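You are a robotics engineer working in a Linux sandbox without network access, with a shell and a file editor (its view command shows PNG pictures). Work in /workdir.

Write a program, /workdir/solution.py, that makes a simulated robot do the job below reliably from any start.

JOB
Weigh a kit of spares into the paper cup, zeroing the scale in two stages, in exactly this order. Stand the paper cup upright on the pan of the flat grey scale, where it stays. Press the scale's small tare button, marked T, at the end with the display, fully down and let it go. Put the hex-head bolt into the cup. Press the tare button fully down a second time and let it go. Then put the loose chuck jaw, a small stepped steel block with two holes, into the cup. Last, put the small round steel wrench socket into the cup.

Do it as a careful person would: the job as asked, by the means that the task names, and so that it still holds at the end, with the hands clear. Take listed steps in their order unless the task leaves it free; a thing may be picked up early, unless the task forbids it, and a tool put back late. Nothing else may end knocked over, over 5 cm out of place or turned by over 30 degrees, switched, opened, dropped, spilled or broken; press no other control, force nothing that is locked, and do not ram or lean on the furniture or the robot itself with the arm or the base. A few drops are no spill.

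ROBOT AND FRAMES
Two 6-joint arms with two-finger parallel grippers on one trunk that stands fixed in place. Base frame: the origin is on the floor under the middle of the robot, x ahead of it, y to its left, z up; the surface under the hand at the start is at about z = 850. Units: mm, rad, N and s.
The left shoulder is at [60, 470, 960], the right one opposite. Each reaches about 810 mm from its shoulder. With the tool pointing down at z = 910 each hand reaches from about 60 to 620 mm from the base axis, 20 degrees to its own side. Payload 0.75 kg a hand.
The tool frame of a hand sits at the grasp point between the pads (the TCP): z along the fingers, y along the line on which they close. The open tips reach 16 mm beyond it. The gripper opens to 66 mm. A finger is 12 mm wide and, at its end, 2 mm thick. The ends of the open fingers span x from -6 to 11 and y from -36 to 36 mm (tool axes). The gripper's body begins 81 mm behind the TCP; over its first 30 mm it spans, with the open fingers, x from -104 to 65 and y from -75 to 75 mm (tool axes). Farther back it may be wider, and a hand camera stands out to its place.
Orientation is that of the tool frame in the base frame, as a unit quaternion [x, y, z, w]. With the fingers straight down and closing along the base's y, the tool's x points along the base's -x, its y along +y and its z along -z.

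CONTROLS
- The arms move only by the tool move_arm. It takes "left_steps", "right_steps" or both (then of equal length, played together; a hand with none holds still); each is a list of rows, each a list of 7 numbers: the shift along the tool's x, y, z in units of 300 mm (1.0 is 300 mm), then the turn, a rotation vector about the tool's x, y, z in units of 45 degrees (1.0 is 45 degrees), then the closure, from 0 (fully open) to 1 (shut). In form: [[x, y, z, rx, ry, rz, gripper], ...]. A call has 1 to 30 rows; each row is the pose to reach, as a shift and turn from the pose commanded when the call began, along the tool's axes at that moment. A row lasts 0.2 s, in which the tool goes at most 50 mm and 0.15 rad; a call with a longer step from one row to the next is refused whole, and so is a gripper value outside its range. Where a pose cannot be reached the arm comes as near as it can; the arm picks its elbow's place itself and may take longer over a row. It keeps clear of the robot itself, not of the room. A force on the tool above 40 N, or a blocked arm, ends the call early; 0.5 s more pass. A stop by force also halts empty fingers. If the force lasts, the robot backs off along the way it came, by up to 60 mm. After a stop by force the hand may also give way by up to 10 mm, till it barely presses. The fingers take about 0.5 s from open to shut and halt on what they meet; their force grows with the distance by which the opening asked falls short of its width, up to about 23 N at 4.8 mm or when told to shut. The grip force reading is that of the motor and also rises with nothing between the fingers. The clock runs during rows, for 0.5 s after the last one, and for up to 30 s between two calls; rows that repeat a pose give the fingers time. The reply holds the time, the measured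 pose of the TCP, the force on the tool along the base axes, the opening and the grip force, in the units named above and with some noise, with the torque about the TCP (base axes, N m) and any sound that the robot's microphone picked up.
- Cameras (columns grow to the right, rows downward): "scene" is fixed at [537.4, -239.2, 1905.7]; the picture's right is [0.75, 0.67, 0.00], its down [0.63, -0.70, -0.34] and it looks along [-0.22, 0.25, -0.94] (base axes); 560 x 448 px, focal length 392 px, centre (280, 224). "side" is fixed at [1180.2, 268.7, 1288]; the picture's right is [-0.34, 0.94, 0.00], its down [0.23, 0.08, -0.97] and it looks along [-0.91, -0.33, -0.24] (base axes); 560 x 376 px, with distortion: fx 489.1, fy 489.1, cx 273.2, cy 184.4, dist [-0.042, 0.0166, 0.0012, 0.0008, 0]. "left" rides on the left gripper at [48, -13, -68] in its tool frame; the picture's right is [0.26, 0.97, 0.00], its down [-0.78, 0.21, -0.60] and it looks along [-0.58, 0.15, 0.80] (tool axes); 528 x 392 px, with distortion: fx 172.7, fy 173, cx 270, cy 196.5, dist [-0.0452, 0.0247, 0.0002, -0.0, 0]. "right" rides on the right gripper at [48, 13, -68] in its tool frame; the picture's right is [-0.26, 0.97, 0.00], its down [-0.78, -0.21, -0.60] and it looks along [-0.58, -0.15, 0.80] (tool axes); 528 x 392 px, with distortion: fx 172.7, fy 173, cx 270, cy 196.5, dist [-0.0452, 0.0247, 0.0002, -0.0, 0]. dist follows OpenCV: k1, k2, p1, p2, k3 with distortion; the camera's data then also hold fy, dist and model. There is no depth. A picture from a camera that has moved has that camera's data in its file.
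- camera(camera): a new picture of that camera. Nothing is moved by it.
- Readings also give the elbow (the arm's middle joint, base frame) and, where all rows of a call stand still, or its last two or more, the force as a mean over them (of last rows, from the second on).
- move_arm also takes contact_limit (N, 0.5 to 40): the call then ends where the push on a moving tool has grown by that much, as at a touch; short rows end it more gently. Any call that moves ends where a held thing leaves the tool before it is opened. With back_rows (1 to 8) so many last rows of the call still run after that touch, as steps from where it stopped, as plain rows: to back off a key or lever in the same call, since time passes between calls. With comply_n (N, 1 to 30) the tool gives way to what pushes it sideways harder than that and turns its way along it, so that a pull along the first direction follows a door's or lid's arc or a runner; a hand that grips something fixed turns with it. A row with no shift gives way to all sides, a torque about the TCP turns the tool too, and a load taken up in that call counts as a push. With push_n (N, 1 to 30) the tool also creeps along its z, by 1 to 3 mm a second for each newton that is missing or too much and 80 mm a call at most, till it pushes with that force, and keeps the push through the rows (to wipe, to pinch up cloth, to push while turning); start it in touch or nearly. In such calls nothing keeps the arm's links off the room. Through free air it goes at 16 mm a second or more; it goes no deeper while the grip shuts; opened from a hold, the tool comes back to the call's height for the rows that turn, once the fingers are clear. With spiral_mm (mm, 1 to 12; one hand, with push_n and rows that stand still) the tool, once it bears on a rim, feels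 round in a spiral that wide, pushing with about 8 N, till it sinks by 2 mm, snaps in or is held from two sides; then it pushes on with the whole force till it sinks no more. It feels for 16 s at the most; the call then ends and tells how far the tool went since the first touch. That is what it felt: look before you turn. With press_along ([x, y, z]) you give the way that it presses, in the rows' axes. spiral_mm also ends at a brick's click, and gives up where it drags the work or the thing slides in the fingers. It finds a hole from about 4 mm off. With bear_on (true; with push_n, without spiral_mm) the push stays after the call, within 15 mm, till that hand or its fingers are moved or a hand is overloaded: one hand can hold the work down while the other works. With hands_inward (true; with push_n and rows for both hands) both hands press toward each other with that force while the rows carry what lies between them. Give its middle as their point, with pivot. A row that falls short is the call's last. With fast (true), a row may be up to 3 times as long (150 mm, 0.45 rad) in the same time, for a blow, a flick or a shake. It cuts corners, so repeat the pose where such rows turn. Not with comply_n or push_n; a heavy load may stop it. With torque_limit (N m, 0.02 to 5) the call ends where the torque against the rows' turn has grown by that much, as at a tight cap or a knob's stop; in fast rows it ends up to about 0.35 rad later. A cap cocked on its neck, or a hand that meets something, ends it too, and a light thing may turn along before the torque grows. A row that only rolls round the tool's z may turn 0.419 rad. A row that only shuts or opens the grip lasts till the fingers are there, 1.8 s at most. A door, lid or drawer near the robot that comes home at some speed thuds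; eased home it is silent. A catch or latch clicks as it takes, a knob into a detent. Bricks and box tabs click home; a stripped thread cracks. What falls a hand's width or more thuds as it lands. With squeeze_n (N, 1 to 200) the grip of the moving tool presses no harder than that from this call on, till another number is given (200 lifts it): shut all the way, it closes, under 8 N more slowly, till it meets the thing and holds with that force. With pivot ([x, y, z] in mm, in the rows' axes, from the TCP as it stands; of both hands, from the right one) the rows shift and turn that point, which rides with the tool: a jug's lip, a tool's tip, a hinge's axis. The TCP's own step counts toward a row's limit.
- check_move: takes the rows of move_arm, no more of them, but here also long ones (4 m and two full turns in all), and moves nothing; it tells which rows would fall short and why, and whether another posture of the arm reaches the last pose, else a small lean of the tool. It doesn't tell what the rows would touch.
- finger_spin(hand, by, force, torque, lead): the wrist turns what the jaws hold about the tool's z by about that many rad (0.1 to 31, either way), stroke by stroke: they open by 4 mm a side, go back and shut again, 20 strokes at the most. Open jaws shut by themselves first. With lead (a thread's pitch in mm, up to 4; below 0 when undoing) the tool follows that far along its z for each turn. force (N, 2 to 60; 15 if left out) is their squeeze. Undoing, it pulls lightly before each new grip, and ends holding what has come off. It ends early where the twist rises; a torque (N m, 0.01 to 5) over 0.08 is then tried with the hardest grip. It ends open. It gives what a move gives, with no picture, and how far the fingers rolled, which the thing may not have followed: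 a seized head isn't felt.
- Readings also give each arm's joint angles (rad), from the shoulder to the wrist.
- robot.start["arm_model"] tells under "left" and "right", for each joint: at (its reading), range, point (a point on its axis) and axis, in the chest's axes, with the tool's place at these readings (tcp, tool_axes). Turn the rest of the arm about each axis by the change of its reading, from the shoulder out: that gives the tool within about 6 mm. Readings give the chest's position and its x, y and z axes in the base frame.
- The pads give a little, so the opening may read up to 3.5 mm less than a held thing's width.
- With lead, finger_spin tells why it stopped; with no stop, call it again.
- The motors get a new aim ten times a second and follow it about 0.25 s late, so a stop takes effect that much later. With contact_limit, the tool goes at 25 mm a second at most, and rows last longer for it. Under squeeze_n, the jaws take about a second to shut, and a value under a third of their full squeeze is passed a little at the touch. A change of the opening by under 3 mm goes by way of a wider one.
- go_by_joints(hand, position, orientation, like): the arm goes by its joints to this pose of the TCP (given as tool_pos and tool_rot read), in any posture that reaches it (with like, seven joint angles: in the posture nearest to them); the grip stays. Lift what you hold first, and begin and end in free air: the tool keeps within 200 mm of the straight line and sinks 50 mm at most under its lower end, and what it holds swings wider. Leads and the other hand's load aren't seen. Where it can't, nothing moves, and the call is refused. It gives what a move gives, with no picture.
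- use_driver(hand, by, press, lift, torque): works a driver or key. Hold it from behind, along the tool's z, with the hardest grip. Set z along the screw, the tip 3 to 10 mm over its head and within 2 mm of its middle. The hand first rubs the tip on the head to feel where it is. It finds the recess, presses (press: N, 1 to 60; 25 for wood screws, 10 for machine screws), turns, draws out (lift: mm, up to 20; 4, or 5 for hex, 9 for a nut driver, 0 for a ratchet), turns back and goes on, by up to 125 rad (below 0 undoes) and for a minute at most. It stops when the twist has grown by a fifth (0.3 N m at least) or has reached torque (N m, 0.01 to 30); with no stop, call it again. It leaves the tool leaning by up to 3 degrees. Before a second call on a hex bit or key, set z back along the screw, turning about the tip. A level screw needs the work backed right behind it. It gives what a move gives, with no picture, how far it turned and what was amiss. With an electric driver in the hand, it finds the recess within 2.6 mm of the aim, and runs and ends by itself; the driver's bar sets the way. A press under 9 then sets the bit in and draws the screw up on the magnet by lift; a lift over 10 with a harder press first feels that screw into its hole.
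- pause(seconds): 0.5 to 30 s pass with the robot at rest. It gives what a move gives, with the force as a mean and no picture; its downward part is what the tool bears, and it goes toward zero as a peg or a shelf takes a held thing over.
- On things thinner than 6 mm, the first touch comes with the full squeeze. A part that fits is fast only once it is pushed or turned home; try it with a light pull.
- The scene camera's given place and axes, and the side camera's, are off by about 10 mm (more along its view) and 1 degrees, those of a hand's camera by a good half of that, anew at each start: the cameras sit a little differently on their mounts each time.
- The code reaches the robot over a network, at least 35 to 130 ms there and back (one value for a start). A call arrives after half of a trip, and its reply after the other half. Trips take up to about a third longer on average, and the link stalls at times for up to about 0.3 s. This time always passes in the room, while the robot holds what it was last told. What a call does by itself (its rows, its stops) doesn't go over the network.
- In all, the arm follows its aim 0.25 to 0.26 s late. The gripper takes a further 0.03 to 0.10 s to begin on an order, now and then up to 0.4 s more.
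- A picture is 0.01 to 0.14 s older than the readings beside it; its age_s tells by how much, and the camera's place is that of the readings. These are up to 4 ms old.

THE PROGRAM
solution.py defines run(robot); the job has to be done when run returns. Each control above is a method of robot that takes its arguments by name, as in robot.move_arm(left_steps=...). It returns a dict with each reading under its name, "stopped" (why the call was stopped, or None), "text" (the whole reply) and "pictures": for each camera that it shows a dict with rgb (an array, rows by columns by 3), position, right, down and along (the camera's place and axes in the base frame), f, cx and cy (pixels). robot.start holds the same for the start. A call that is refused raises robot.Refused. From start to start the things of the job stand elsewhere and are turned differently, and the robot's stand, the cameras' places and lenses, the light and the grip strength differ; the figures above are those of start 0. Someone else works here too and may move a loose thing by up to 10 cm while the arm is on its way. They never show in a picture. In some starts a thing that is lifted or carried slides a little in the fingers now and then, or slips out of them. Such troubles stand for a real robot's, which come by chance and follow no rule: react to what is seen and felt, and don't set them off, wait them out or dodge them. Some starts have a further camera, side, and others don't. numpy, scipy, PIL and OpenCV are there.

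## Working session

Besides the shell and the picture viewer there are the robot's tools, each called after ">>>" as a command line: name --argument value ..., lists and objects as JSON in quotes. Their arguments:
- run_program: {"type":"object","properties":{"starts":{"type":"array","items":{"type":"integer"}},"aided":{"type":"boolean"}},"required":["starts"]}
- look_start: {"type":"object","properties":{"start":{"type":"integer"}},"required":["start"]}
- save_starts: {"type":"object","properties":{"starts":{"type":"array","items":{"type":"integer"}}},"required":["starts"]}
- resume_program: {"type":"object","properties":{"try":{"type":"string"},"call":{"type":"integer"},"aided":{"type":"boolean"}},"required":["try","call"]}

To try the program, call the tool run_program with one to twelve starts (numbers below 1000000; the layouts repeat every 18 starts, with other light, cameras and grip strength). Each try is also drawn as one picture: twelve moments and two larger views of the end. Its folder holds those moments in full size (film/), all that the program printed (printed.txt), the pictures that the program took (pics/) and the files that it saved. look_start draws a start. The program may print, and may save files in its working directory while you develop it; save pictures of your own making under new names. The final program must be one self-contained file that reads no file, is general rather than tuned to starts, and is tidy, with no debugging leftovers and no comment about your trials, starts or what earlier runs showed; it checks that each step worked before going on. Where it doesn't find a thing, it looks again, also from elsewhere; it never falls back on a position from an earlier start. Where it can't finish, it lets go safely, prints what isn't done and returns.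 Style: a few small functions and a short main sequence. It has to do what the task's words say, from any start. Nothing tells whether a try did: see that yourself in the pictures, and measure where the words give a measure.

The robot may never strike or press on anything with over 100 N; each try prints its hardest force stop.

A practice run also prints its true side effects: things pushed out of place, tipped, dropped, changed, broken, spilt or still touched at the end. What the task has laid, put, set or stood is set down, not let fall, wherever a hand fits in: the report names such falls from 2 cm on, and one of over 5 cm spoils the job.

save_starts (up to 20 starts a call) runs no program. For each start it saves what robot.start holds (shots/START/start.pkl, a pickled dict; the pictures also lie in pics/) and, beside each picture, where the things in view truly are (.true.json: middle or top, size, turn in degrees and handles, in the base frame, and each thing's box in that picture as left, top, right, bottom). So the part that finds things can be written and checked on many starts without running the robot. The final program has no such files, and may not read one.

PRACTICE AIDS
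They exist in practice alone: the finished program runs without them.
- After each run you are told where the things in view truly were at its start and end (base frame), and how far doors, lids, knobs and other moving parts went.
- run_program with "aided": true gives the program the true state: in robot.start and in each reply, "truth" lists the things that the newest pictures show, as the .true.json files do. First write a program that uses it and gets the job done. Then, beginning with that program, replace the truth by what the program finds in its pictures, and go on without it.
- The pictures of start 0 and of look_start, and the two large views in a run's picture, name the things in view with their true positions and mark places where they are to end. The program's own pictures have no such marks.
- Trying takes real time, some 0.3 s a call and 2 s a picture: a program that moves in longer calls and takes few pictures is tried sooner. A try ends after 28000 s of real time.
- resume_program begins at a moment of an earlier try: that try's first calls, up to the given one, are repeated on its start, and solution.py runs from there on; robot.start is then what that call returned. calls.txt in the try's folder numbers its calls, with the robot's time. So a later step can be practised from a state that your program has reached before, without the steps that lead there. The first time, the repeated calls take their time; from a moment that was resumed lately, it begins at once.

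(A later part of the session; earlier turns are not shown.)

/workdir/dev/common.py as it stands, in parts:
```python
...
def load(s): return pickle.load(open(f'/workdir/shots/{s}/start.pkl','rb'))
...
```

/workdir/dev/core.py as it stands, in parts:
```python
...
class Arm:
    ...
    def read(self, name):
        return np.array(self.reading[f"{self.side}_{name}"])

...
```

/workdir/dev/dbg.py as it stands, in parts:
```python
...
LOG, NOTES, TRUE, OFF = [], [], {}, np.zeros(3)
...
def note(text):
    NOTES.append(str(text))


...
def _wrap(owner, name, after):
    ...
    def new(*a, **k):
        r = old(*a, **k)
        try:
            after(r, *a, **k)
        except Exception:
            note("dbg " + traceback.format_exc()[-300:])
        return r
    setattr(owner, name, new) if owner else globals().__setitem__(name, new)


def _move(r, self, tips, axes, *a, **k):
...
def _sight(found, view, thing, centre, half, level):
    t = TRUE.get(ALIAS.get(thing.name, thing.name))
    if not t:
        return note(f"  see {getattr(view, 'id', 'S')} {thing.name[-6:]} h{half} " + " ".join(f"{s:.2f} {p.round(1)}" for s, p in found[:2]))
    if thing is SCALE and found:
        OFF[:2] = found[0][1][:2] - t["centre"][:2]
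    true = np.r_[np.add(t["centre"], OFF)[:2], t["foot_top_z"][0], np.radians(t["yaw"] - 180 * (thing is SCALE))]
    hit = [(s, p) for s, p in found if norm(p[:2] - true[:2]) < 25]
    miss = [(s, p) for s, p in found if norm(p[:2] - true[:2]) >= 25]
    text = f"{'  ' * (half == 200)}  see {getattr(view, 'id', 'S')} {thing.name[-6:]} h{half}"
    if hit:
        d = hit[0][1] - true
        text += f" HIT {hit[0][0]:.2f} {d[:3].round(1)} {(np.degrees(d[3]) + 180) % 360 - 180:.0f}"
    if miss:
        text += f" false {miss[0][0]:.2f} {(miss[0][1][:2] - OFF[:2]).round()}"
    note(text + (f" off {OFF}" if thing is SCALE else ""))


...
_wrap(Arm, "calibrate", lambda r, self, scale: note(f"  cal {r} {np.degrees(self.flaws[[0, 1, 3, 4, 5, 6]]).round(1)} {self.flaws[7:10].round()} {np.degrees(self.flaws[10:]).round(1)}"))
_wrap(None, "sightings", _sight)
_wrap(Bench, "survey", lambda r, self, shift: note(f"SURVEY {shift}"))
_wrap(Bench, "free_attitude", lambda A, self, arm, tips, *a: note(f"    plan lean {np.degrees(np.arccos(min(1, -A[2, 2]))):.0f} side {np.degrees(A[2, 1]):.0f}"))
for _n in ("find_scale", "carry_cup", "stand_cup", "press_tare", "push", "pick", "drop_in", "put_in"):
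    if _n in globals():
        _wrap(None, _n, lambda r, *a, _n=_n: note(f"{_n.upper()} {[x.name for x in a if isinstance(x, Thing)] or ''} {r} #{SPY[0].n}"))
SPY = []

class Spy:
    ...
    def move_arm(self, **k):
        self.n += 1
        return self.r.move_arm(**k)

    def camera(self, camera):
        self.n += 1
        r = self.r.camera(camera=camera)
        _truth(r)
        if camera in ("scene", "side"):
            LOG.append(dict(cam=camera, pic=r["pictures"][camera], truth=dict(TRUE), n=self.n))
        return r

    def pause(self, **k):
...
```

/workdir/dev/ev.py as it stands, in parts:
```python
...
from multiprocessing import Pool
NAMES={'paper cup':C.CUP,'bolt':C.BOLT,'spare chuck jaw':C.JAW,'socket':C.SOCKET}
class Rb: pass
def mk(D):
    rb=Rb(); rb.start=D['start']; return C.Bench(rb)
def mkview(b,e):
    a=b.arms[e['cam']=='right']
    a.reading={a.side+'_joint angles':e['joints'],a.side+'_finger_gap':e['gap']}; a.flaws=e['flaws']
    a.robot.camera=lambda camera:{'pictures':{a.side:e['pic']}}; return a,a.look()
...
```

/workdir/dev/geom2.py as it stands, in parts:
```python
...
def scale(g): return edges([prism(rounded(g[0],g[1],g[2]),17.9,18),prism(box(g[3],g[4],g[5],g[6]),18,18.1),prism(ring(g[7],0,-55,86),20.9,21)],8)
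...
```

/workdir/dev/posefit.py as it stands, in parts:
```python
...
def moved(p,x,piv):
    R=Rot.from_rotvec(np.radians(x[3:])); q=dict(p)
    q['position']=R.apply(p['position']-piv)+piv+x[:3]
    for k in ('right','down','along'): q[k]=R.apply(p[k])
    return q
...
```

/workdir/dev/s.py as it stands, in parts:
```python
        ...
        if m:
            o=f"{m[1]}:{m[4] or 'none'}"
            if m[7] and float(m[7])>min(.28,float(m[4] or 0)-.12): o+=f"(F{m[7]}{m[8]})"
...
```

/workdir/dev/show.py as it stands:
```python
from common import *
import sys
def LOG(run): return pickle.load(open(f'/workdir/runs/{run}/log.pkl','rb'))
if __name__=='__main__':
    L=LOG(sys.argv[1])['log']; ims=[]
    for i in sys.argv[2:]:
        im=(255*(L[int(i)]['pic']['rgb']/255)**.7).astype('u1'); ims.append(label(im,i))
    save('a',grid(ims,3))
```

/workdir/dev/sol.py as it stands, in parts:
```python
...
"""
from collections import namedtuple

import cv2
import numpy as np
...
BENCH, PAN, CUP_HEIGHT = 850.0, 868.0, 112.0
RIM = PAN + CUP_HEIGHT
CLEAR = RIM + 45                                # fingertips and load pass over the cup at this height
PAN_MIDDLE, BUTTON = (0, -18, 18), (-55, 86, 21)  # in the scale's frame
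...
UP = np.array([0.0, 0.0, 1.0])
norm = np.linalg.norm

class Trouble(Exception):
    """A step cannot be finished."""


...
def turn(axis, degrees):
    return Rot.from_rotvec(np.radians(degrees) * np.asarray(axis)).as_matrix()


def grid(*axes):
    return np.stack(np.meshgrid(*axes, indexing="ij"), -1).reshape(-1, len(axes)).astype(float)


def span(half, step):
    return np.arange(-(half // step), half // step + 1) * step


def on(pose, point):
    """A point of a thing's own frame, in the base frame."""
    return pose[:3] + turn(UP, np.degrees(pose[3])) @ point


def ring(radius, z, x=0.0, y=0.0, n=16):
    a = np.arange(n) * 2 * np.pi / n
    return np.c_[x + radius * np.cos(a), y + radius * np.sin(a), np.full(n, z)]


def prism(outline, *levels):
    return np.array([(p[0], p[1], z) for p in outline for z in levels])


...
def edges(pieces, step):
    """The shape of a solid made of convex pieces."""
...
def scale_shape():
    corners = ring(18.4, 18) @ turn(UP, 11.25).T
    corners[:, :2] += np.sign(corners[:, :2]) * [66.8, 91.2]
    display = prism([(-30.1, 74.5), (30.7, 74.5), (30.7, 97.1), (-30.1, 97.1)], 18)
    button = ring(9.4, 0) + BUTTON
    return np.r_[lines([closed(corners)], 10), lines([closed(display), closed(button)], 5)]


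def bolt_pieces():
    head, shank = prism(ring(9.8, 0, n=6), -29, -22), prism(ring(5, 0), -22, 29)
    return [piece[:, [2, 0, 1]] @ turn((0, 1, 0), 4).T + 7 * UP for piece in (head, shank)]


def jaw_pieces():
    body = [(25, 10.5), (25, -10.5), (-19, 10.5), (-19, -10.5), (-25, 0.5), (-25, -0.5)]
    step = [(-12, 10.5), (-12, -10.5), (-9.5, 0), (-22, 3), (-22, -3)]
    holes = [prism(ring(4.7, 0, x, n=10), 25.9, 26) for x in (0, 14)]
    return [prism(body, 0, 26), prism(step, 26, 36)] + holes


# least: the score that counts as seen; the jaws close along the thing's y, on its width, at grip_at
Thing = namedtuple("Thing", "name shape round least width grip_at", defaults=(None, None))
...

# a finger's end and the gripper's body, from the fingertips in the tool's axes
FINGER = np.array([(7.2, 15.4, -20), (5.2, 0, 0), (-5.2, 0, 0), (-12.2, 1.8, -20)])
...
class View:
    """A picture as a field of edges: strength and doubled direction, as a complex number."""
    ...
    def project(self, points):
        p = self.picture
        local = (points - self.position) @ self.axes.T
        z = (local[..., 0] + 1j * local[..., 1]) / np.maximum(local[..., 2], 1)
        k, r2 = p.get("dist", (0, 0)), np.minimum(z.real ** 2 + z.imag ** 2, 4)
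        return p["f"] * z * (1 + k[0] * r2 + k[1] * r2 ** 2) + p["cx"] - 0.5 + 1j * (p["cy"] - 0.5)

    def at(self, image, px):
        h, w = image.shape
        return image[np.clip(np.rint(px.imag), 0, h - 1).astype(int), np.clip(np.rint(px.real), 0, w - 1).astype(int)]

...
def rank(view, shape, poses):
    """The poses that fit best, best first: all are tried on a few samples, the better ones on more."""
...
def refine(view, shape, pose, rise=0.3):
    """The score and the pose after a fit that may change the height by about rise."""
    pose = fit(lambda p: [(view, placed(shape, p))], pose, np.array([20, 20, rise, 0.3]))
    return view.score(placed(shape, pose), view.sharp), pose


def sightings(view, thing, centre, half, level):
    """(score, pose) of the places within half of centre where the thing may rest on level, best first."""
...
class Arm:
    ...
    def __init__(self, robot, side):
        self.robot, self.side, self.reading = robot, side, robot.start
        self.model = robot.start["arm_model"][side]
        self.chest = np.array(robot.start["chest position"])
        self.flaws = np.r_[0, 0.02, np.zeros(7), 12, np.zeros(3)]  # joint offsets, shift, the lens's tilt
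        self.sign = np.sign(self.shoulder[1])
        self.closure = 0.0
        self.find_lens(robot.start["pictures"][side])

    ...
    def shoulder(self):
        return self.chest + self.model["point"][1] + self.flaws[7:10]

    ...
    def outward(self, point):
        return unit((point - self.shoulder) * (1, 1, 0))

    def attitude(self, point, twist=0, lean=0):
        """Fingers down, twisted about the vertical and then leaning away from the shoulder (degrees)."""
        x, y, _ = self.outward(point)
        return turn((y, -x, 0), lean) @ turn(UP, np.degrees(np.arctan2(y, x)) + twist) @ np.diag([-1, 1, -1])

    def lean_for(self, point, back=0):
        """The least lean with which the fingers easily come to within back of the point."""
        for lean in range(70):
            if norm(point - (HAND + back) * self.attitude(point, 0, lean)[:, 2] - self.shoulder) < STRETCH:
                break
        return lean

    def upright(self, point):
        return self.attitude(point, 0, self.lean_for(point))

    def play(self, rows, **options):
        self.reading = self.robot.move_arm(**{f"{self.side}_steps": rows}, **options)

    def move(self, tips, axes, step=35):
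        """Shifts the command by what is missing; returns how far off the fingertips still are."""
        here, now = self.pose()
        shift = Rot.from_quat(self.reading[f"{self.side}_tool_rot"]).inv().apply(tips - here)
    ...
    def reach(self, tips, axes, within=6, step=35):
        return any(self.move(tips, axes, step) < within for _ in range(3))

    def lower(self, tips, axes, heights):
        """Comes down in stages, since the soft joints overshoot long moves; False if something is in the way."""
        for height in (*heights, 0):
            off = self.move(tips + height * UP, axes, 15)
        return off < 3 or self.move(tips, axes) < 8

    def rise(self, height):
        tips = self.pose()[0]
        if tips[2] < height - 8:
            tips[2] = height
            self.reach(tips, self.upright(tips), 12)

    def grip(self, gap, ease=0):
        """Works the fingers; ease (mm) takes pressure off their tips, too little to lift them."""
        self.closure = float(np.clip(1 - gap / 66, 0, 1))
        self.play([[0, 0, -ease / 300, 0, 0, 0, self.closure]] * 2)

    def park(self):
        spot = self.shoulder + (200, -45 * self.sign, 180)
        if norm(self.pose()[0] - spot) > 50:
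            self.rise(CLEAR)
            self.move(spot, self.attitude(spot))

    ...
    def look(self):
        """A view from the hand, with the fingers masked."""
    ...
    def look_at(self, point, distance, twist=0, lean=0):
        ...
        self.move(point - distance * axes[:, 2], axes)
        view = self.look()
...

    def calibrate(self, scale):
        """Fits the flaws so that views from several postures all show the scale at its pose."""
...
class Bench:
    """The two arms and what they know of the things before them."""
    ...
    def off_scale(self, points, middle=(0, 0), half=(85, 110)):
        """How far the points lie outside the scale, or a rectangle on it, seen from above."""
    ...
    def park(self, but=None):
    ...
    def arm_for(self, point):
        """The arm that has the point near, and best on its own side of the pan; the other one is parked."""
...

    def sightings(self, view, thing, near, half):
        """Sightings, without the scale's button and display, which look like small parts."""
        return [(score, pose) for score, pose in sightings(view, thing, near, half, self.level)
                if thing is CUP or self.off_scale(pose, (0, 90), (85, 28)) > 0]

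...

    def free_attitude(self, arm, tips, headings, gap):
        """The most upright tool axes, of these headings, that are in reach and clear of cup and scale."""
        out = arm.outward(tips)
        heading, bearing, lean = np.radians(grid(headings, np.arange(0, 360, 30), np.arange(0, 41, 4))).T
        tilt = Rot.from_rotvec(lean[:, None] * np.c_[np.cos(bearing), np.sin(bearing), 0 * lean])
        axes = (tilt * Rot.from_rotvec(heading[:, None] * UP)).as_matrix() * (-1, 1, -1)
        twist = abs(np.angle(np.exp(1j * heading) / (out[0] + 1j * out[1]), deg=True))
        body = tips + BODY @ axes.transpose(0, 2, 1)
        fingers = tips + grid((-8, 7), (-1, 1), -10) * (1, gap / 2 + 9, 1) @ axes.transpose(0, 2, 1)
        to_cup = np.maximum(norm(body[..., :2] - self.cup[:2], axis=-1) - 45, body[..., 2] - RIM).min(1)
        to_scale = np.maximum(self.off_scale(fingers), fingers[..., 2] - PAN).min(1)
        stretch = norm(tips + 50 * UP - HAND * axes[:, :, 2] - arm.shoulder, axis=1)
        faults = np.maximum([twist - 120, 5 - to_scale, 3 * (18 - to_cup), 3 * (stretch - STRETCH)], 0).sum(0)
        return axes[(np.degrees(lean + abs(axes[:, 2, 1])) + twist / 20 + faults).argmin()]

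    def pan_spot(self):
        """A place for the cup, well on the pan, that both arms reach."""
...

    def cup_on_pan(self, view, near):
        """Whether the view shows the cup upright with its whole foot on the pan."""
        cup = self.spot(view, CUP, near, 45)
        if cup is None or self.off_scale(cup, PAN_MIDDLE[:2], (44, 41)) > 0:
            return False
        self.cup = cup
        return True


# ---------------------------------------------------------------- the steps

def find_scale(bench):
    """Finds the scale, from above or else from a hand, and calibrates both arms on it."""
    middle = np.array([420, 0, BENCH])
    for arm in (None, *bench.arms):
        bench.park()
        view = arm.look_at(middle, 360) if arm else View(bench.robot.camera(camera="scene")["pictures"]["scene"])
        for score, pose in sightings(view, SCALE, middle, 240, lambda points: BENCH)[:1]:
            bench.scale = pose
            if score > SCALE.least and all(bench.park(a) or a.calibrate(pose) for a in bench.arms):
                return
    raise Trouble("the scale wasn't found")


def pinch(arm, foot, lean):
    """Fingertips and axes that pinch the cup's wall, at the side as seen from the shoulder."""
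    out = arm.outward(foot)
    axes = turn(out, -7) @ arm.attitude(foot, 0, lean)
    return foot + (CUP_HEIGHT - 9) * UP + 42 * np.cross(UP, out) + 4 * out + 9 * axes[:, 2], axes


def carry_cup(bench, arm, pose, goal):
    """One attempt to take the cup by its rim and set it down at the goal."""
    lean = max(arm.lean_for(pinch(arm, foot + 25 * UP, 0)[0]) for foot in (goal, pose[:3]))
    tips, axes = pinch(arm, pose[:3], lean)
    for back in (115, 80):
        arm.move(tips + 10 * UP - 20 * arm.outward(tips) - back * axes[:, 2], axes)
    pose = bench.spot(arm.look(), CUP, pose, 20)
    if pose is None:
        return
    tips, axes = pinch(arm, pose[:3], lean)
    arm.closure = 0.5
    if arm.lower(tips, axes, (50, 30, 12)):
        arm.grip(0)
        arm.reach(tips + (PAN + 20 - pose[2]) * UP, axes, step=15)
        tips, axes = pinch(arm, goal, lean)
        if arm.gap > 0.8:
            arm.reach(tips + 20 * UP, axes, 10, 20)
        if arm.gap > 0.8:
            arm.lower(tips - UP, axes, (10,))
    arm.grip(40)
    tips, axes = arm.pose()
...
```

View /workdir/view/a.png

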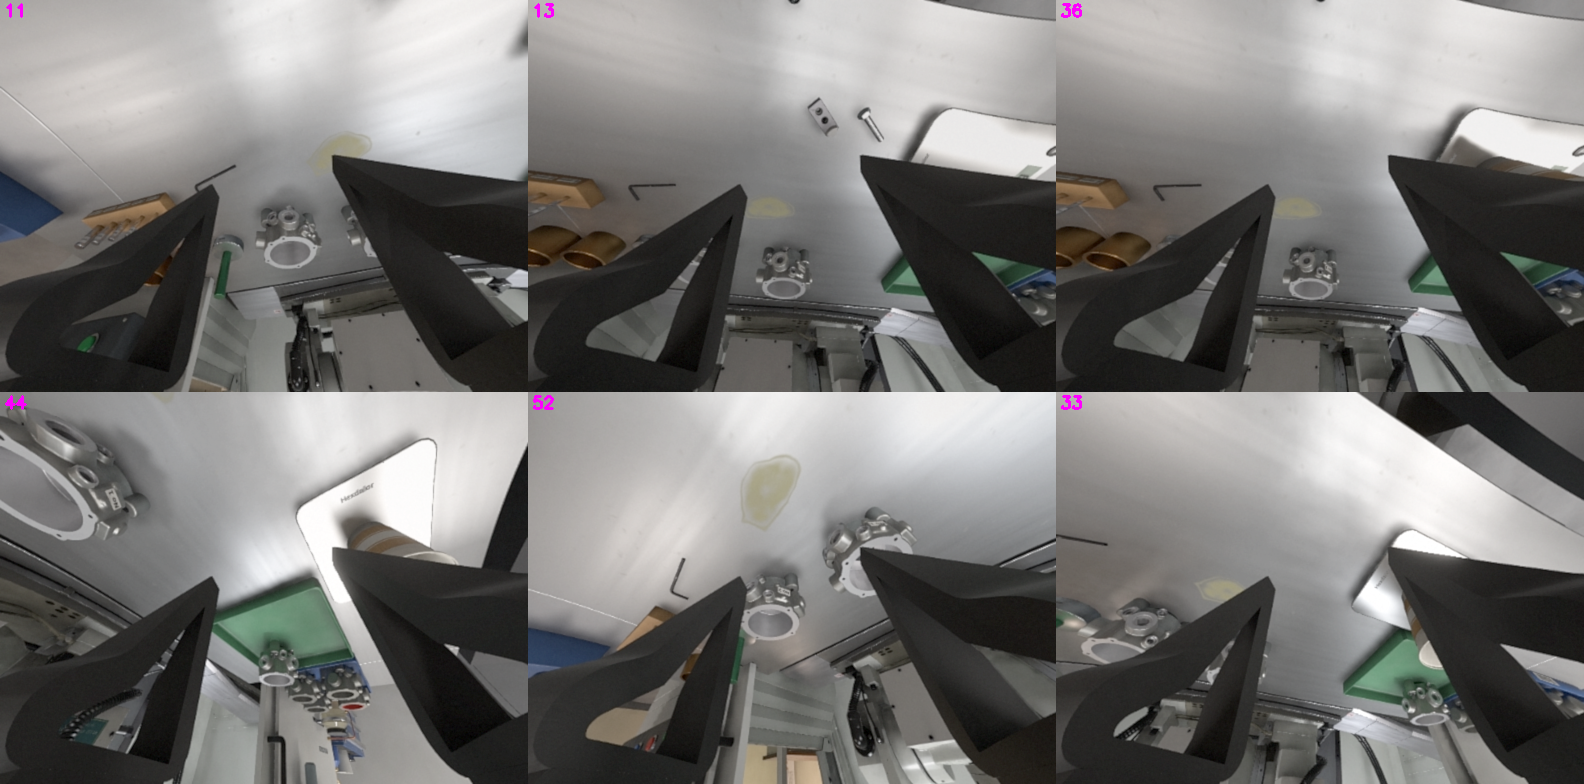

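```bash
cd /workdir/dev && cat > cov.py <<'E'
from ev import *
D=LOG('010_start25'); b=mk(D); a,v=mkview(b,D['log'][13]); a.flaws=np.r_[np.zeros(9),12,0,0,0]
ok=cv2.erode(v.open.astype('u1'),np.ones((21,21),'u1')).astype(bool)
P=C.grid(np.arange(200,601,15),np.arange(-560,31,15),860); P=P[(np.linalg.norm(P[:,:2]-(60,-470),axis=1)<660)&(np.linalg.norm(P[:,:2]-(60,-470),axis=1)>170)]
def cover(p,dist=200,tw=0,P=P):
    p=np.r_[p,850]; ax=a.attitude(p,tw,a.lean_for(p,dist)); tips=p-dist*ax[:,2]
    v.position,v.axes=tips+ax@a.lens,a.lens_axes@ax.T
    return v.at(ok,v.project(P))&(np.linalg.norm(P-v.position,axis=1)<350)&(abs(P-p)[:,:2].max(1)<200)
cand=[p for p in C.grid(np.arange(200,561,20),np.arange(-520,1,20)) if 190<np.linalg.norm(p-(60,-470))<600]
M=np.array([cover(p) for p in cand]); rng=np.random.default_rng(0)
P2=P+(0,0,100); M2=np.array([cover(p,P=P2) for p in cand])
for n in (5,6):
    best=(0,)
    for _ in range(30):
        s=list(rng.integers(len(cand),size=n))
        for it in range(4*n):
            k=it%n; r=s[:k]+s[k+1:]; c=M[r].sum(0); c2=M2[r].sum(0)
            val=((c+M)>0).mean(1)+.15*((c+M)>1).mean(1)+.3*((c2+M2)>0).mean(1); s[k]=val.argmax()
        if val.max()>best[0]: best=(val.max(),list(s))
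    s=best[1]; c=M[s].sum(0); print(n,sorted(tuple(map(int,cand[i])) for i in s),(c>0).mean(),(c>1).mean(),(M2[s].sum(0)>0).mean())
    for x in np.arange(200,601,30): print(''.join(str(c[(P[:,0]==x)&(P[:,1]==y)][0]) if ((P[:,0]==x)&(P[:,1]==y)).any() else ' ' for y in np.arange(-560,31,15)),x)
E
python3 cov.py
```

```text
Traceback (most recent call last):
  File "/workdir/dev/cov.py", line 2, in <module>
    D=LOG('010_start25'); b=mk(D); a,v=mkview(b,D['log'][13]); a.flaws=np.r_[np.zeros(9),12,0,0,0]
                                       ~~~~~~^^^^^^^^^^^^^^^^
  File "/workdir/dev/ev.py", line 11, in mkview
    a.robot.camera=lambda camera:{'pictures':{a.side:e['pic']}}; return a,a.look()
                                                                          ~~~~~~^^
  File "/workdir/dev/sol.py", line 371, in look
    self.reading = self.robot.pause(seconds=0.5)
                   ^^^^^^^^^^^^^^^^
AttributeError: 'Rb' object has no attribute 'pause'
```

```bash
cd /workdir/dev && sed -i "s/    a.robot.camera=lambda/    a.robot.pause=lambda seconds:a.reading; a.robot.camera=lambda/" ev.py && python3 cov.py
```

```text
5 [(280, -380), (320, -140), (400, -380), (440, -80), (540, -380)] 0.9873663751214772 0.5053449951409135 0.9096209912536443
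             111111111111100111111111111 200
111111 111111111111111111211111111111111 230
1111111111111111111111122211111111111110 260
1111111111111111111122222211111111111111 290
2222222222222222222222222211111112211111 320
2222222222222223333222222211112222222111 350
1222222222222223333222222222222222222222 380
1111111112222223333332233322222222222211 410
2222222223333222322233333322222222222110 440
2222222222222222221333333311112222111111 470
112211122222222222122222221111111111111  500
1111111122222222222222222211111111111    530
11111111222222222111222222111111111      560
111111111111111111111111221110000        590
6 [(200, -120), (280, -380), (380, -100), (400, -380), (480, -140), (540, -380)] 1.0 0.6822157434402333 0.9747327502429544
             111111111222211111111111222 200
111111 111111111111122222211111111222222 230
1111111111111111111222222211111222222222 260
1111111111111111122222222211222222222221 290
2222222222222222232222222322222222222322 320
2222222222222222222222333322221122232221 350
1222222222222222222122233323332222222111 380
1111111112222222223332233322222222222221 410
2222222223333222213333333322222222222222 440
2222222222222223333333333322222222222211 470
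112211122222222333233333332222222221111  500
1111111122222223333222333322111112221    530
11111111222222233222222222111111111      560
111111111111111112222222221111111        590
```

```bash
cd /workdir/dev && python3 - <<'E'
s=open('sol.py').read()
def rep(a,b):
    global s
    assert s.count(a)==1,(s.count(a),a)
    s=s.replace(a,b)
def between(a,b,new):
    global s
    i=s.index(a); j=s.index(b,i) if b else len(s)
    s=s[:i]+new+s[j:]
rep('from collections import namedtuple\n','from collections import namedtuple\nfrom contextlib import suppress\n')
rep('''class Trouble(Exception):
    """A step cannot be finished."""
''','''class Missed(Exception):
    """An attempt has failed, with the hand empty; it may be repeated."""


class Trouble(Exception):
    """A step cannot be finished."""
''')
between('# least: the score','# a finger\'s end','''def resting(pieces, roll, pitch, step=5):
    """The shape of a solid that has been turned over (degrees) and lies on the bench."""
    pieces = [piece @ (turn((0, 1, 0), pitch) @ turn((1, 0, 0), roll)).T for piece in pieces]
    low, high = np.concatenate(pieces).min(0), np.concatenate(pieces).max(0)
    return edges([piece - np.r_[(low + high)[:2] / 2, low[2]] for piece in pieces], step)


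# least: the score that counts as seen; the fingers close along the thing's y, on its width, at grip_at
Thing = namedtuple("Thing", "name shape round least width grip_at", defaults=(None, None))
SCALE = Thing("scale", scale_shape(), False, 0.25)
CUP = Thing("paper cup", edges([np.r_[ring(29, 0, n=32), ring(44.5, CUP_HEIGHT, n=32)]], 12), True, 0.3, 2)

# each part as it stands, and then as it may lie after a fall
BOLT = [Thing("bolt", edges(bolt_pieces(), 5), False, 0.38, 10, (-3, 0, 4))]
JAW = [Thing("chuck jaw", resting(jaw_pieces(), roll, pitch), False, least, width, grip_at)
       for roll, pitch, least, width, grip_at in ((0, 0, 0.33, 21, (-1, 0, 12)),
                                                  (90, 0, 0.42, 27, (2, 5, 7)),
                                                  (-90, 0, 0.42, 27, (2, -5, 7)),
                                                  (180, 15, 0.42, 21, (0, 0, 16)),
                                                  (0, 90, 0.45, 21, (-4, 0, 24)))]
SOCKET = [Thing("socket", edges([prism(ring(10, 0, n=20), 0, 14)], 4), True, 0.45, 23, (0, 0, 10)),
          Thing("socket", resting([prism(ring(10, 0, n=20), 0, 14)], 0, 90, 4), False, 0.5, 23, (0, 0, 7))]

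''')
rep('''        self.closure = 0.0
        self.find_lens''','''        self.closure, self.load = 0.0, None
        self.find_lens''')
rep('''        self.reading = self.robot.move_arm(**{f"{self.side}_steps": rows}, **options)
''','''        self.reading = self.robot.move_arm(**{f"{self.side}_steps": rows}, **options)
        if self.load and self.gap < 0.4 * self.load.width:
            self.load = None
            raise Missed
''')
between('    def grip(self, gap','    def park(self):','''    def grip(self, gap, load=None, ease=0):
        """Works the fingers, to hold load from now on; ease (mm) unburdens their tips without lifting them."""
        self.closure, self.load = float(np.clip(1 - gap / 66, 0, 1)), load
        self.play([[0, 0, -ease / 300, 0, 0, 0, self.closure]] * 2)

    def withdraw(self):
        """Backs out of whatever the fingers are at, and opens them only then."""
        tips, axes = self.pose()
        if tips[2] < RIM + 20:
            self.reach(tips + 30 * UP - 50 * axes[:, 2], axes, 15, 15)
        self.closure = 0.0

''')
between('    def sightings(self, view','    def free_attitude','''    def sightings(self, view, things, near, half):
        """(margin over the least score, thing, pose), best first; the scale's button and display are no parts."""
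        found = [(score - thing.least, thing, pose) for thing in things
                 for score, pose in sightings(view, thing, near, half, self.level)
                 if thing.width < 5 or self.off_scale(pose, (0, 90), (85, 28)) > 0]
        return sorted(found, key=lambda f: -f[0])

    def spot(self, view, things, near, half):
        """The one of the things that the view shows within half of near, and its pose."""
        for margin, thing, pose in self.sightings(view, things, near, half):
            if margin > 0:
                return thing, pose
        raise Missed

    def survey(self, shift):
        """Each hand looks over its half of the bench; shift gives other points of view."""
        self.views = []
        for arm in self.arms[::-1]:
            self.park(arm)
            for x, y in ((270, 380), (400, 380), (530, 380), (520, 140), (400, 130), (270, 130)):
                point = np.array([x - 40 * shift, arm.sign * (y + 80 * shift), BENCH])
                self.views.append(arm.look_at(point, 200, 30 * shift))

    def hints(self, things):
        """The three places in the survey that look most like one of the things."""
        found, places = [f for view in self.views for f in self.sightings(view, things, view.target, 200)], []
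        for margin, _, pose in sorted(found, key=lambda f: -f[0]):
            if margin > -0.15 and all(norm(pose[:2] - other[:2]) > 40 for other in places):
                places.append(pose)
        return places[:3]

    def find(self, stances):
        """Yields, for each new attempt, an arm and the stance and pose in which it has just seen the thing."""
        things, view_from = stances[:1], (260, 0, 25) if stances[0] is CUP else (180, 0, 0)
        for shift in (None, 0, 1, -1):
            if shift is not None:
                self.survey(shift)
            for pose in self.hints(things):
                with suppress(Missed):
                    for _ in range(3):
                        arm = self.arm_for(pose)
                        thing, pose = self.spot(arm.look_at(pose[:3], *view_from), things, pose, 130)
                        yield arm, thing, pose
                        things = stances
            things = stances

''')
between('    def cup_on_pan','\n\n# ---------------------------------------------------------------- the steps','''    def follow_scale(self, view):
        """Takes the scale's new pose if the view shows that it has been moved."""
        if refine(view, SCALE.shape, self.scale)[0] < 0.3:
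            for score, pose in sightings(view, SCALE, self.scale, 110, lambda points: BENCH)[:1]:
                if score > 0.35 and norm(pose[:3] - self.scale[:3]) > 25:
                    self.scale = pose

    def sees_cup(self, views, near, slack=20):
        """Whether one of the views shows the cup upright, its foot on the pan to within slack."""
        for view in views:
            self.follow_scale(view)
            with suppress(Missed):
                _, pose = self.spot(view, [CUP], near, 45)
                if self.off_scale(pose, PAN_MIDDLE[:2], (44, 41)) < slack:
                    self.cup = pose
                    return True
        return False
''')
between('def find_scale(bench)',None,'''def find_scale(bench):
    """Finds the scale, from above or else from a hand, and calibrates both arms on it."""
    middle = np.array([420, 0, BENCH])
    for arm in (None, *bench.arms):
        bench.park()
        view = arm.look_at(middle, 360) if arm else View(bench.robot.camera(camera="scene")["pictures"]["scene"])
        for score, pose in sightings(view, SCALE, middle, 240, lambda points: BENCH)[:1]:
            bench.scale = pose
            if score > SCALE.least and all(bench.park(a) or a.calibrate(pose) for a in bench.arms):
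                return
    raise Trouble("the scale wasn't found")


def pinch(arm, foot, lean):
    """Fingertips and axes that pinch the cup's wall, at the side as seen from the shoulder."""
    out = arm.outward(foot)
    axes = turn(out, -7) @ arm.attitude(foot, 0, lean)
    return foot + (CUP_HEIGHT - 9) * UP + 42 * np.cross(UP, out) + 4 * out + 9 * axes[:, 2], axes


def carry_cup(bench, arm, pose, goal):
    """Takes the cup by its rim and sets it down at the goal."""
    lean = max(arm.lean_for(pinch(arm, foot + 25 * UP, 0)[0]) for foot in (goal, pose[:3]))
    tips, axes = pinch(arm, pose[:3], lean)
    for back in (115, 80):
        arm.move(tips + 10 * UP - 20 * arm.outward(tips) - back * axes[:, 2], axes)
    _, pose = bench.spot(arm.look(), [CUP], pose, 20)
    tips, axes = pinch(arm, pose[:3], lean)
    arm.closure = 0.5
    if not arm.lower(tips, axes, (50, 30, 12)):
        raise Missed
    arm.grip(0, CUP)
    arm.reach(tips + (PAN + 20 - pose[2]) * UP, axes, 6, 15)
    tips, axes = pinch(arm, goal, lean)
    arm.reach(tips + 20 * UP, axes, 10, 20)
    arm.lower(tips - UP, axes, (10,))
    arm.grip(40)


def stand_cup(bench):
    bench.survey(0)
    for arm, _, pose in bench.find([CUP]):
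        goal = bench.pan_spot()
        with suppress(Missed):
            carry_cup(bench, arm, pose, goal)
        arm.withdraw()
        if bench.sees_cup((arm.look_at(goal, 260, twist, 25) for twist in (0, 40)), goal, 0):
            return
    raise Trouble("the cup wasn't found or couldn't be stood on the pan")


def push(arm, button, axes):
    """Pushes with shut fingers till the button clicks, and once more so that it is fully down."""
    arm.grip(0)
    for height in (35, 18, 10):
        arm.move(button + height * UP, axes, 15)
    clicked = False
    for _ in range(7):
        arm.move(button - 2 * UP, axes, 8)
        if clicked:
            break
        clicked = "click" in arm.reading["text"]
    arm.withdraw()
    return clicked


def press_tare(bench):
    panel = SCALE.shape[SCALE.shape[:, 0, 1] > 50]
    for attempt in range(3):
        button = on(bench.scale, BUTTON)
        arm = bench.arm_for(button)
        axes = bench.free_attitude(arm, button, np.arange(0, 360, 15), 0)
        arm.reach(button - 190 * axes[:, 2], axes, 25)
        arm.move(button - (70 + 30 * attempt) * axes[:, 2], axes)
        view = arm.look()
        poses = bench.scale + grid(span(16, 1.5), span(16, 1.5), span(6, 6), 0)
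        score, pose = refine(view, panel, rank(view, panel, poses)[0], 5)
        clicked = score > 0.3 and push(arm, on(pose, BUTTON), axes)
        arm.reach(button - 170 * axes[:, 2], axes, 15)
        if clicked:
            return
        bench.follow_scale(arm.look_at(bench.scale[:3], 280))
    raise Trouble("the tare button wasn't found or didn't click")


def grasp(bench, arm, part, pose):
    tips, headings = on(pose, part.grip_at), np.arange(0, 360, 15 if part.round else 180)
    return tips, bench.free_attitude(arm, tips, np.degrees(pose[3]) + headings, part.width + 20)


def pick(bench, arm, part, pose):
    """Grips the part after a last look from just above it; returns the fingertips' place and axes."""
    tips, axes = grasp(bench, arm, part, pose)
    arm.move(tips + 90 * UP - 60 * axes[:, 2], axes)
    arm.reach(tips + 55 * UP, axes, 10)
    tips, axes = grasp(bench, arm, *bench.spot(arm.look(), [part], pose, 20))
    arm.closure = 1 - (part.width + 20) / 66
    if not arm.lower(tips, axes, (40, 25, 10)):
        raise Missed
    arm.grip(0, part, 7)
    return tips, axes


def hover(bench, arm, height):
    """A view from right above the cup."""
    tips = bench.cup[:3] + (CUP_HEIGHT + height) * UP
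    arm.reach(tips, arm.upright(tips), 10, 25)
    return arm.look()


def carry_part(bench, arm, tips, axes):
    """Takes the part that was gripped at tips over the cup, or sets it back if the cup isn't there."""
    arm.reach(tips + 60 * UP, axes, 15, 15)
    arm.rise(CLEAR)
    if not bench.sees_cup((hover(bench, arm, height) for height in (45, 90)), bench.cup):
        arm.reach(np.r_[tips[:2], CLEAR], arm.upright(tips + (CLEAR - BENCH) * UP), 15)
        arm.lower(tips, axes, (60, 30, 10))
        arm.grip(arm.gap + 20)
        raise Trouble("the cup no longer stands on the pan")


def release(bench, arm):
    """Lets go as deep in the cup as the fingers fit, and shuts them at the rim to see that they are empty."""
    rim = bench.cup[:3] + CUP_HEIGHT * UP
    axes, gap = arm.upright(rim), arm.gap
    for wider in (7, 16):
        depth = (59.5 - 0.75 * (gap + wider)) * (1 - arm.lean_for(rim) / 70)
        arm.lower(rim - depth * UP, axes, (depth + 20, depth - 10, 10))
        arm.grip(gap + wider)
        arm.reach(rim, axes, 8, 15)
        arm.grip(0)
        if arm.gap < 3:
            return
    arm.grip(50)


def put_in(bench, stances):
    name, fell_in = stances[0].name, False
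    for arm, part, pose in bench.find(stances):
        try:
            carry_part(bench, arm, *pick(bench, arm, part, pose))
            release(bench, arm)
            break
        except Missed:
            fell_in = fell_in or norm((arm.pose()[0] - bench.cup[:3])[:2]) < 60
        finally:
            arm.withdraw()
    else:
        if not fell_in:
            raise Trouble(f"the {name} wasn't found or couldn't be held")
        print(f"The {name} slipped out over the cup and is nowhere else, so it is taken to lie inside.")
    arm = bench.arm_for(pose)
    if not bench.sees_cup((arm.look_at(bench.cup[:3], 240, twist) for twist in (0, 40)), bench.cup):
        raise Trouble("the cup no longer stands on the pan")


def run(robot):
    bench = Bench(robot)
    steps = [("find the scale", find_scale),
             ("stand the cup on the pan", stand_cup),
             ("tare", press_tare),
             ("put in the bolt", put_in, BOLT),
             ("tare again", press_tare),
             ("put in the chuck jaw", put_in, JAW),
             ("put in the socket", put_in, SOCKET)]
    try:
        while steps:
            _, step, *things = steps[0]
            step(bench, *things)
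            steps.pop(0)
    except (Trouble, robot.Refused) as why:
        print(f"Stopped: {why}. Not done: {', '.join(step[0] for step in steps)}.")
    bench.park()
''')
open('sol.py','w').write(s)

s=open('dbg.py').read()
rep('''        r = old(*a, **k)
''','''        try:
            r = old(*a, **k)
        except Missed:
            if name in ("carry_cup", "pick", "carry_part", "release"):
                note(f"MISSED in {name} #{SPY[0].n}")
            if name == "play":
                after(None, *a, **k)
            raise
''')
rep('"pick", "drop_in", "put_in"','"pick", "carry_part", "release", "put_in"')
rep('''{[x.name for x in a if isinstance(x, Thing)] or ''} {r} #''','''{r if isinstance(r, bool) else ''} #''')
rep('''_wrap(None, "sightings", _sight)''','''_wrap(None, "sightings", _sight)
_wrap(None, "refine", lambda r, view, shape, pose, rise=0: rise == 5 and note(f"  panel{r[0]:.2f}{(on(r[1], BUTTON) - OFF - TRUE.get('parts scale tare button', {}).get('centre', 0)).round().astype(int)}"))''')
rep('''{thing.name[-6:]} h{half}"
''','''{thing.name[-6:]}{[i or '' for L in (JAW, SOCKET) for i, x in enumerate(L) if x is thing and i] or ''} h{half}"
''')
rep('''        self.n += 1
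        return self.r.move_arm(**k)
''','''        self.n += 1
        arm = [a for a in ARMS if f"{a.side}_steps" in k][0]
        if arm.load and FAKE.get(arm.load.name):
            FAKE[arm.load.name] -= 1
            if not FAKE[arm.load.name]:
                rows = k[f"{arm.side}_steps"]
                cut = rows[:max(1, int(len(rows) * FRACTION))]
                note(f"FAKESLIP {arm.load.name}")
                k[f"{arm.side}_steps"] = (cut + [cut[-1][:6] + [0.25]] * 2 + [cut[-1]] * 2)[-30:]
        return self.r.move_arm(**k)
''')
rep('SPY = []','''SPY, ARMS, FAKE, FRACTION = [], [], {}, 0.5
_wrap(Arm, "__init__", lambda r, self, *a: ARMS.append(self))''')
open('dbg.py','w').write(s)
s=open('s.py').read()
rep('''o=f"{m[1]}:{m[4] or 'none'}"''','''o=f"{m[1]}{''.join(re.findall(r'\\[.\\]',m[2]))}:{m[4] or 'none'}"''')
rep('''r'(PUSH|PICK|DROP_IN).* True|CARRY_CUP|FIND_SCALE\'''','''r'PUSH True|PICK|RELEASE|CARRY_|FIND_SCALE\'''')
open('s.py','w').write(s)
s=open('ev.py').read()
rep("'bolt':C.BOLT,'spare chuck jaw':C.JAW,'socket':C.SOCKET","'bolt':C.BOLT[0],'spare chuck jaw':C.JAW[0],'socket':C.SOCKET[0]")
open('ev.py','w').write(s)
E
python3 - <<'E'
import sys; sys.path.insert(0,'/workdir/dev')
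import sol, numpy as np
for t in sol.JAW+sol.SOCKET:
    p=t.shape[:,0]; print(len(p),p.min(0).round(),p.max(0).round(), 'low x',np.unique(p[p[:,2]<1.2,0].round())[[0,-1]], 'y at x>0',p[p[:,0]>0,1].min().round(),p[p[:,0]>0,1].max().round())
E
cat sol.py dbg.py > ../solution.py; echo 'FAKE.update({"paper cup": 4, "bolt": 5, "chuck jaw": 5, "socket": 5})' >> ../solution.py; cd .. && python3 -c "import solution" && echo ok
```

```text
172 [-25. -10.   0.] [25. 10. 36.] low x [-25.  25.] y at x>0 -10.0 10.0
173 [-25. -18.   0.] [25. 18. 21.] low x [-19.  25.] y at x>0 -8.0 18.0
173 [-25. -18.   0.] [25. 18. 21.] low x [-19.  25.] y at x>0 -18.0 8.0
173 [-28. -11.   0.] [28. 11. 39.] low x [-19.  21.] y at x>0 -11.0 11.0
172 [-18. -10.   0.] [18. 10. 50.] low x [-18.   8.] y at x>0 -10.0 10.0
120 [-10. -10.   0.] [10. 10. 14.] low x [-10.  10.] y at x>0 -10.0 10.0
120 [ -7. -10.   0.] [ 7. 10. 20.] low x [-7.  7.] y at x>0 -10.0 10.0
ok
```

>>> run_program --starts '[29,30,43]' --aided true

```text
start 29: the program ran to its end; ended at 365 s after 243 calls; force stops 0; side effects: paper cup tipped; paper cup was dropped, not set down; paper cup was let fall 7 cm into its place; picture: runs/011_start29/film.png
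truly, at the start (base frame, mm): paper cup middle [419.0, 337.0, 906.0], turned 52.0 degrees; parts scale pan top [414.0, 32.0, 868.0], turned 180.0 degrees; parts scale tare button middle [359.0, 136.0, 869.0], slid to -0.0 (shut 0.0, open 2.0); bolt middle [502.0, -127.0, 859.0], turned 165.0 degrees; spare chuck jaw middle [380.0, -156.0, 868.0], turned 68.0 degrees; socket middle [293.0, -75.0, 864.0], turned 173.0 degrees; parts scale middle [414.0, 50.0, 859.0], turned 180.0 degrees; left table drawer middle [432.0, 190.0, 726.0], slid to 0.0 (shut 0.0, open 320.0)
truly, at the end (base frame, mm): paper cup middle [415.0, 268.0, 887.0], turned 6.0 degrees; parts scale pan top [414.0, 32.0, 868.0], turned 180.0 degrees; parts scale tare button middle [359.0, 136.0, 869.0], slid to -0.0 (shut 0.0, open 2.0); bolt middle [502.0, -127.0, 859.0], turned 165.0 degrees; spare chuck jaw middle [380.0, -156.0, 868.0], turned 68.0 degrees; socket middle [293.0, -75.0, 864.0], turned 173.0 degrees; raw casting middle [579.0, 477.0, 898.0], turned -87.0 degrees; hex key middle [564.0, -500.0, 852.0], turned -78.0 degrees
truly, parts that move: parts scale tare button slides from 0 (shut) to 2 (open) mm: -0 at the start, -0 to -0 on the way, -0 at the end; left table drawer slides from 0 (shut) to 320 (open) mm: 0 at the start, 0 to 0 on the way, 0 at the end; right table drawer slides from 0 (shut) to 320 (open) mm: 0 at the start, 0 to 0 on the way, 0 at the end
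Stopped: the cup wasn't found or couldn't be stood on the pan. Not done: stand the cup on the pan, tare, put in the bolt, tare again, put in the chuck jaw, put in the socket.

start 30: the program ran to its end; ended at 1103 s after 631 calls; force stops 0; side effects: none; picture: runs/011_start30/film.png
truly, at the start (base frame, mm): paper cup middle [338.0, 368.0, 906.0], turned 91.0 degrees; parts scale pan top [362.0, 32.0, 868.0], turned -180.0 degrees; parts scale tare button middle [307.0, 136.0, 869.0], slid to -0.0 (shut 0.0, open 2.0); bolt middle [511.0, -113.0, 859.0], turned -146.0 degrees; spare chuck jaw middle [301.0, -148.0, 868.0], turned 116.0 degrees; socket middle [323.0, -236.0, 864.0], turned -48.0 degrees; parts scale middle [362.0, 50.0, 859.0], turned -180.0 degrees
truly, at the end (base frame, mm): paper cup middle [349.0, 21.0, 924.0], turned 77.0 degrees; parts scale pan top [362.0, 32.0, 868.0], turned -180.0 degrees; parts scale tare button middle [307.0, 136.0, 869.0], slid to -0.0 (shut 0.0, open 2.0); bolt middle [351.0, 20.0, 891.0], turned 60.0 degrees; spare chuck jaw middle [351.0, 23.0, 913.0], turned 66.0 degrees; socket middle [335.0, 28.0, 925.0], turned 95.0 degrees; raw casting middle [527.0, 477.0, 898.0], turned -87.0 degrees; hex key middle [512.0, -500.0, 852.0], turned -78.0 degrees; red-marked casting middle [526.0, 614.0, 898.0], turned -92.0 degrees; pin gauge middle [527.0, -626.0, 893.0], turned -90.0 degrees; pin gauge middle [527.0, -658.0, 893.0], turned -90.0 degrees
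truly, parts that move: parts scale tare button slides from 0 (shut) to 2 (open) mm: -0 at the start, -0 to 2 on the way, -0 at the end; left table drawer slides from 0 (shut) to 320 (open) mm: 0 at the start, 0 to 0 on the way, 0 at the end; right table drawer slides from 0 (shut) to 320 (open) mm: 0 at the start, 0 to 0 on the way, 0 at the end
The chuck jaw slipped out over the cup and is nowhere else, so it is taken to lie inside.
The socket slipped out over the cup and is nowhere else, so it is taken to lie inside.

start 43: the program ran to its end; ended at 1261 s after 700 calls; force stops 1, the hardest at 40 N; side effects: none; picture: runs/011_start43/film.png
truly, at the start (base frame, mm): paper cup middle [307.0, 165.0, 906.0], turned -100.0 degrees; parts scale pan top [400.0, -49.0, 868.0], turned 180.0 degrees; parts scale tare button middle [345.0, 55.0, 869.0], slid to -0.0 (shut 0.0, open 2.0); bolt middle [361.0, -219.0, 859.0], turned 53.0 degrees; spare chuck jaw middle [362.0, -294.0, 868.0], turned -132.0 degrees; socket middle [248.0, -356.0, 864.0], turned -80.0 degrees; parts scale middle [400.0, -31.0, 859.0], turned 180.0 degrees; red-marked casting middle [564.0, 533.0, 898.0], turned -92.0 degrees; raw casting middle [565.0, 396.0, 898.0], turned -87.0 degrees
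truly, at the end (base frame, mm): paper cup middle [396.0, -40.0, 924.0], turned -86.0 degrees; parts scale pan top [400.0, -49.0, 868.0], turned 180.0 degrees; parts scale tare button middle [345.0, 55.0, 869.0], slid to -0.0 (shut 0.0, open 2.0); bolt middle [395.0, -39.0, 889.0], turned 38.0 degrees; spare chuck jaw middle [404.0, -48.0, 908.0], turned -150.0 degrees; socket middle [403.0, -56.0, 928.0], turned -59.0 degrees; raw casting middle [561.0, 401.0, 898.0], turned -90.0 degrees; red-marked casting middle [564.0, 533.0, 898.0], turned -92.0 degrees; hex key middle [550.0, -581.0, 852.0], turned -78.0 degrees
truly, parts that move: parts scale tare button slides from 0 (shut) to 2 (open) mm: -0 at the start, -0 to 2 on the way, -0 at the end; left table drawer slides from 0 (shut) to 320 (open) mm: 0 at the start, 0 to 0 on the way, 0 at the end; right table drawer slides from 0 (shut) to 320 (open) mm: 0 at the start, 0 to 0 on the way, 0 at the end
The bolt slipped out over the cup and is nowhere else, so it is taken to lie inside.
The chuck jaw slipped out over the cup and is nowhere else, so it is taken to lie inside.
The socket slipped out over the cup and is nowhere else, so it is taken to lie inside.
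```

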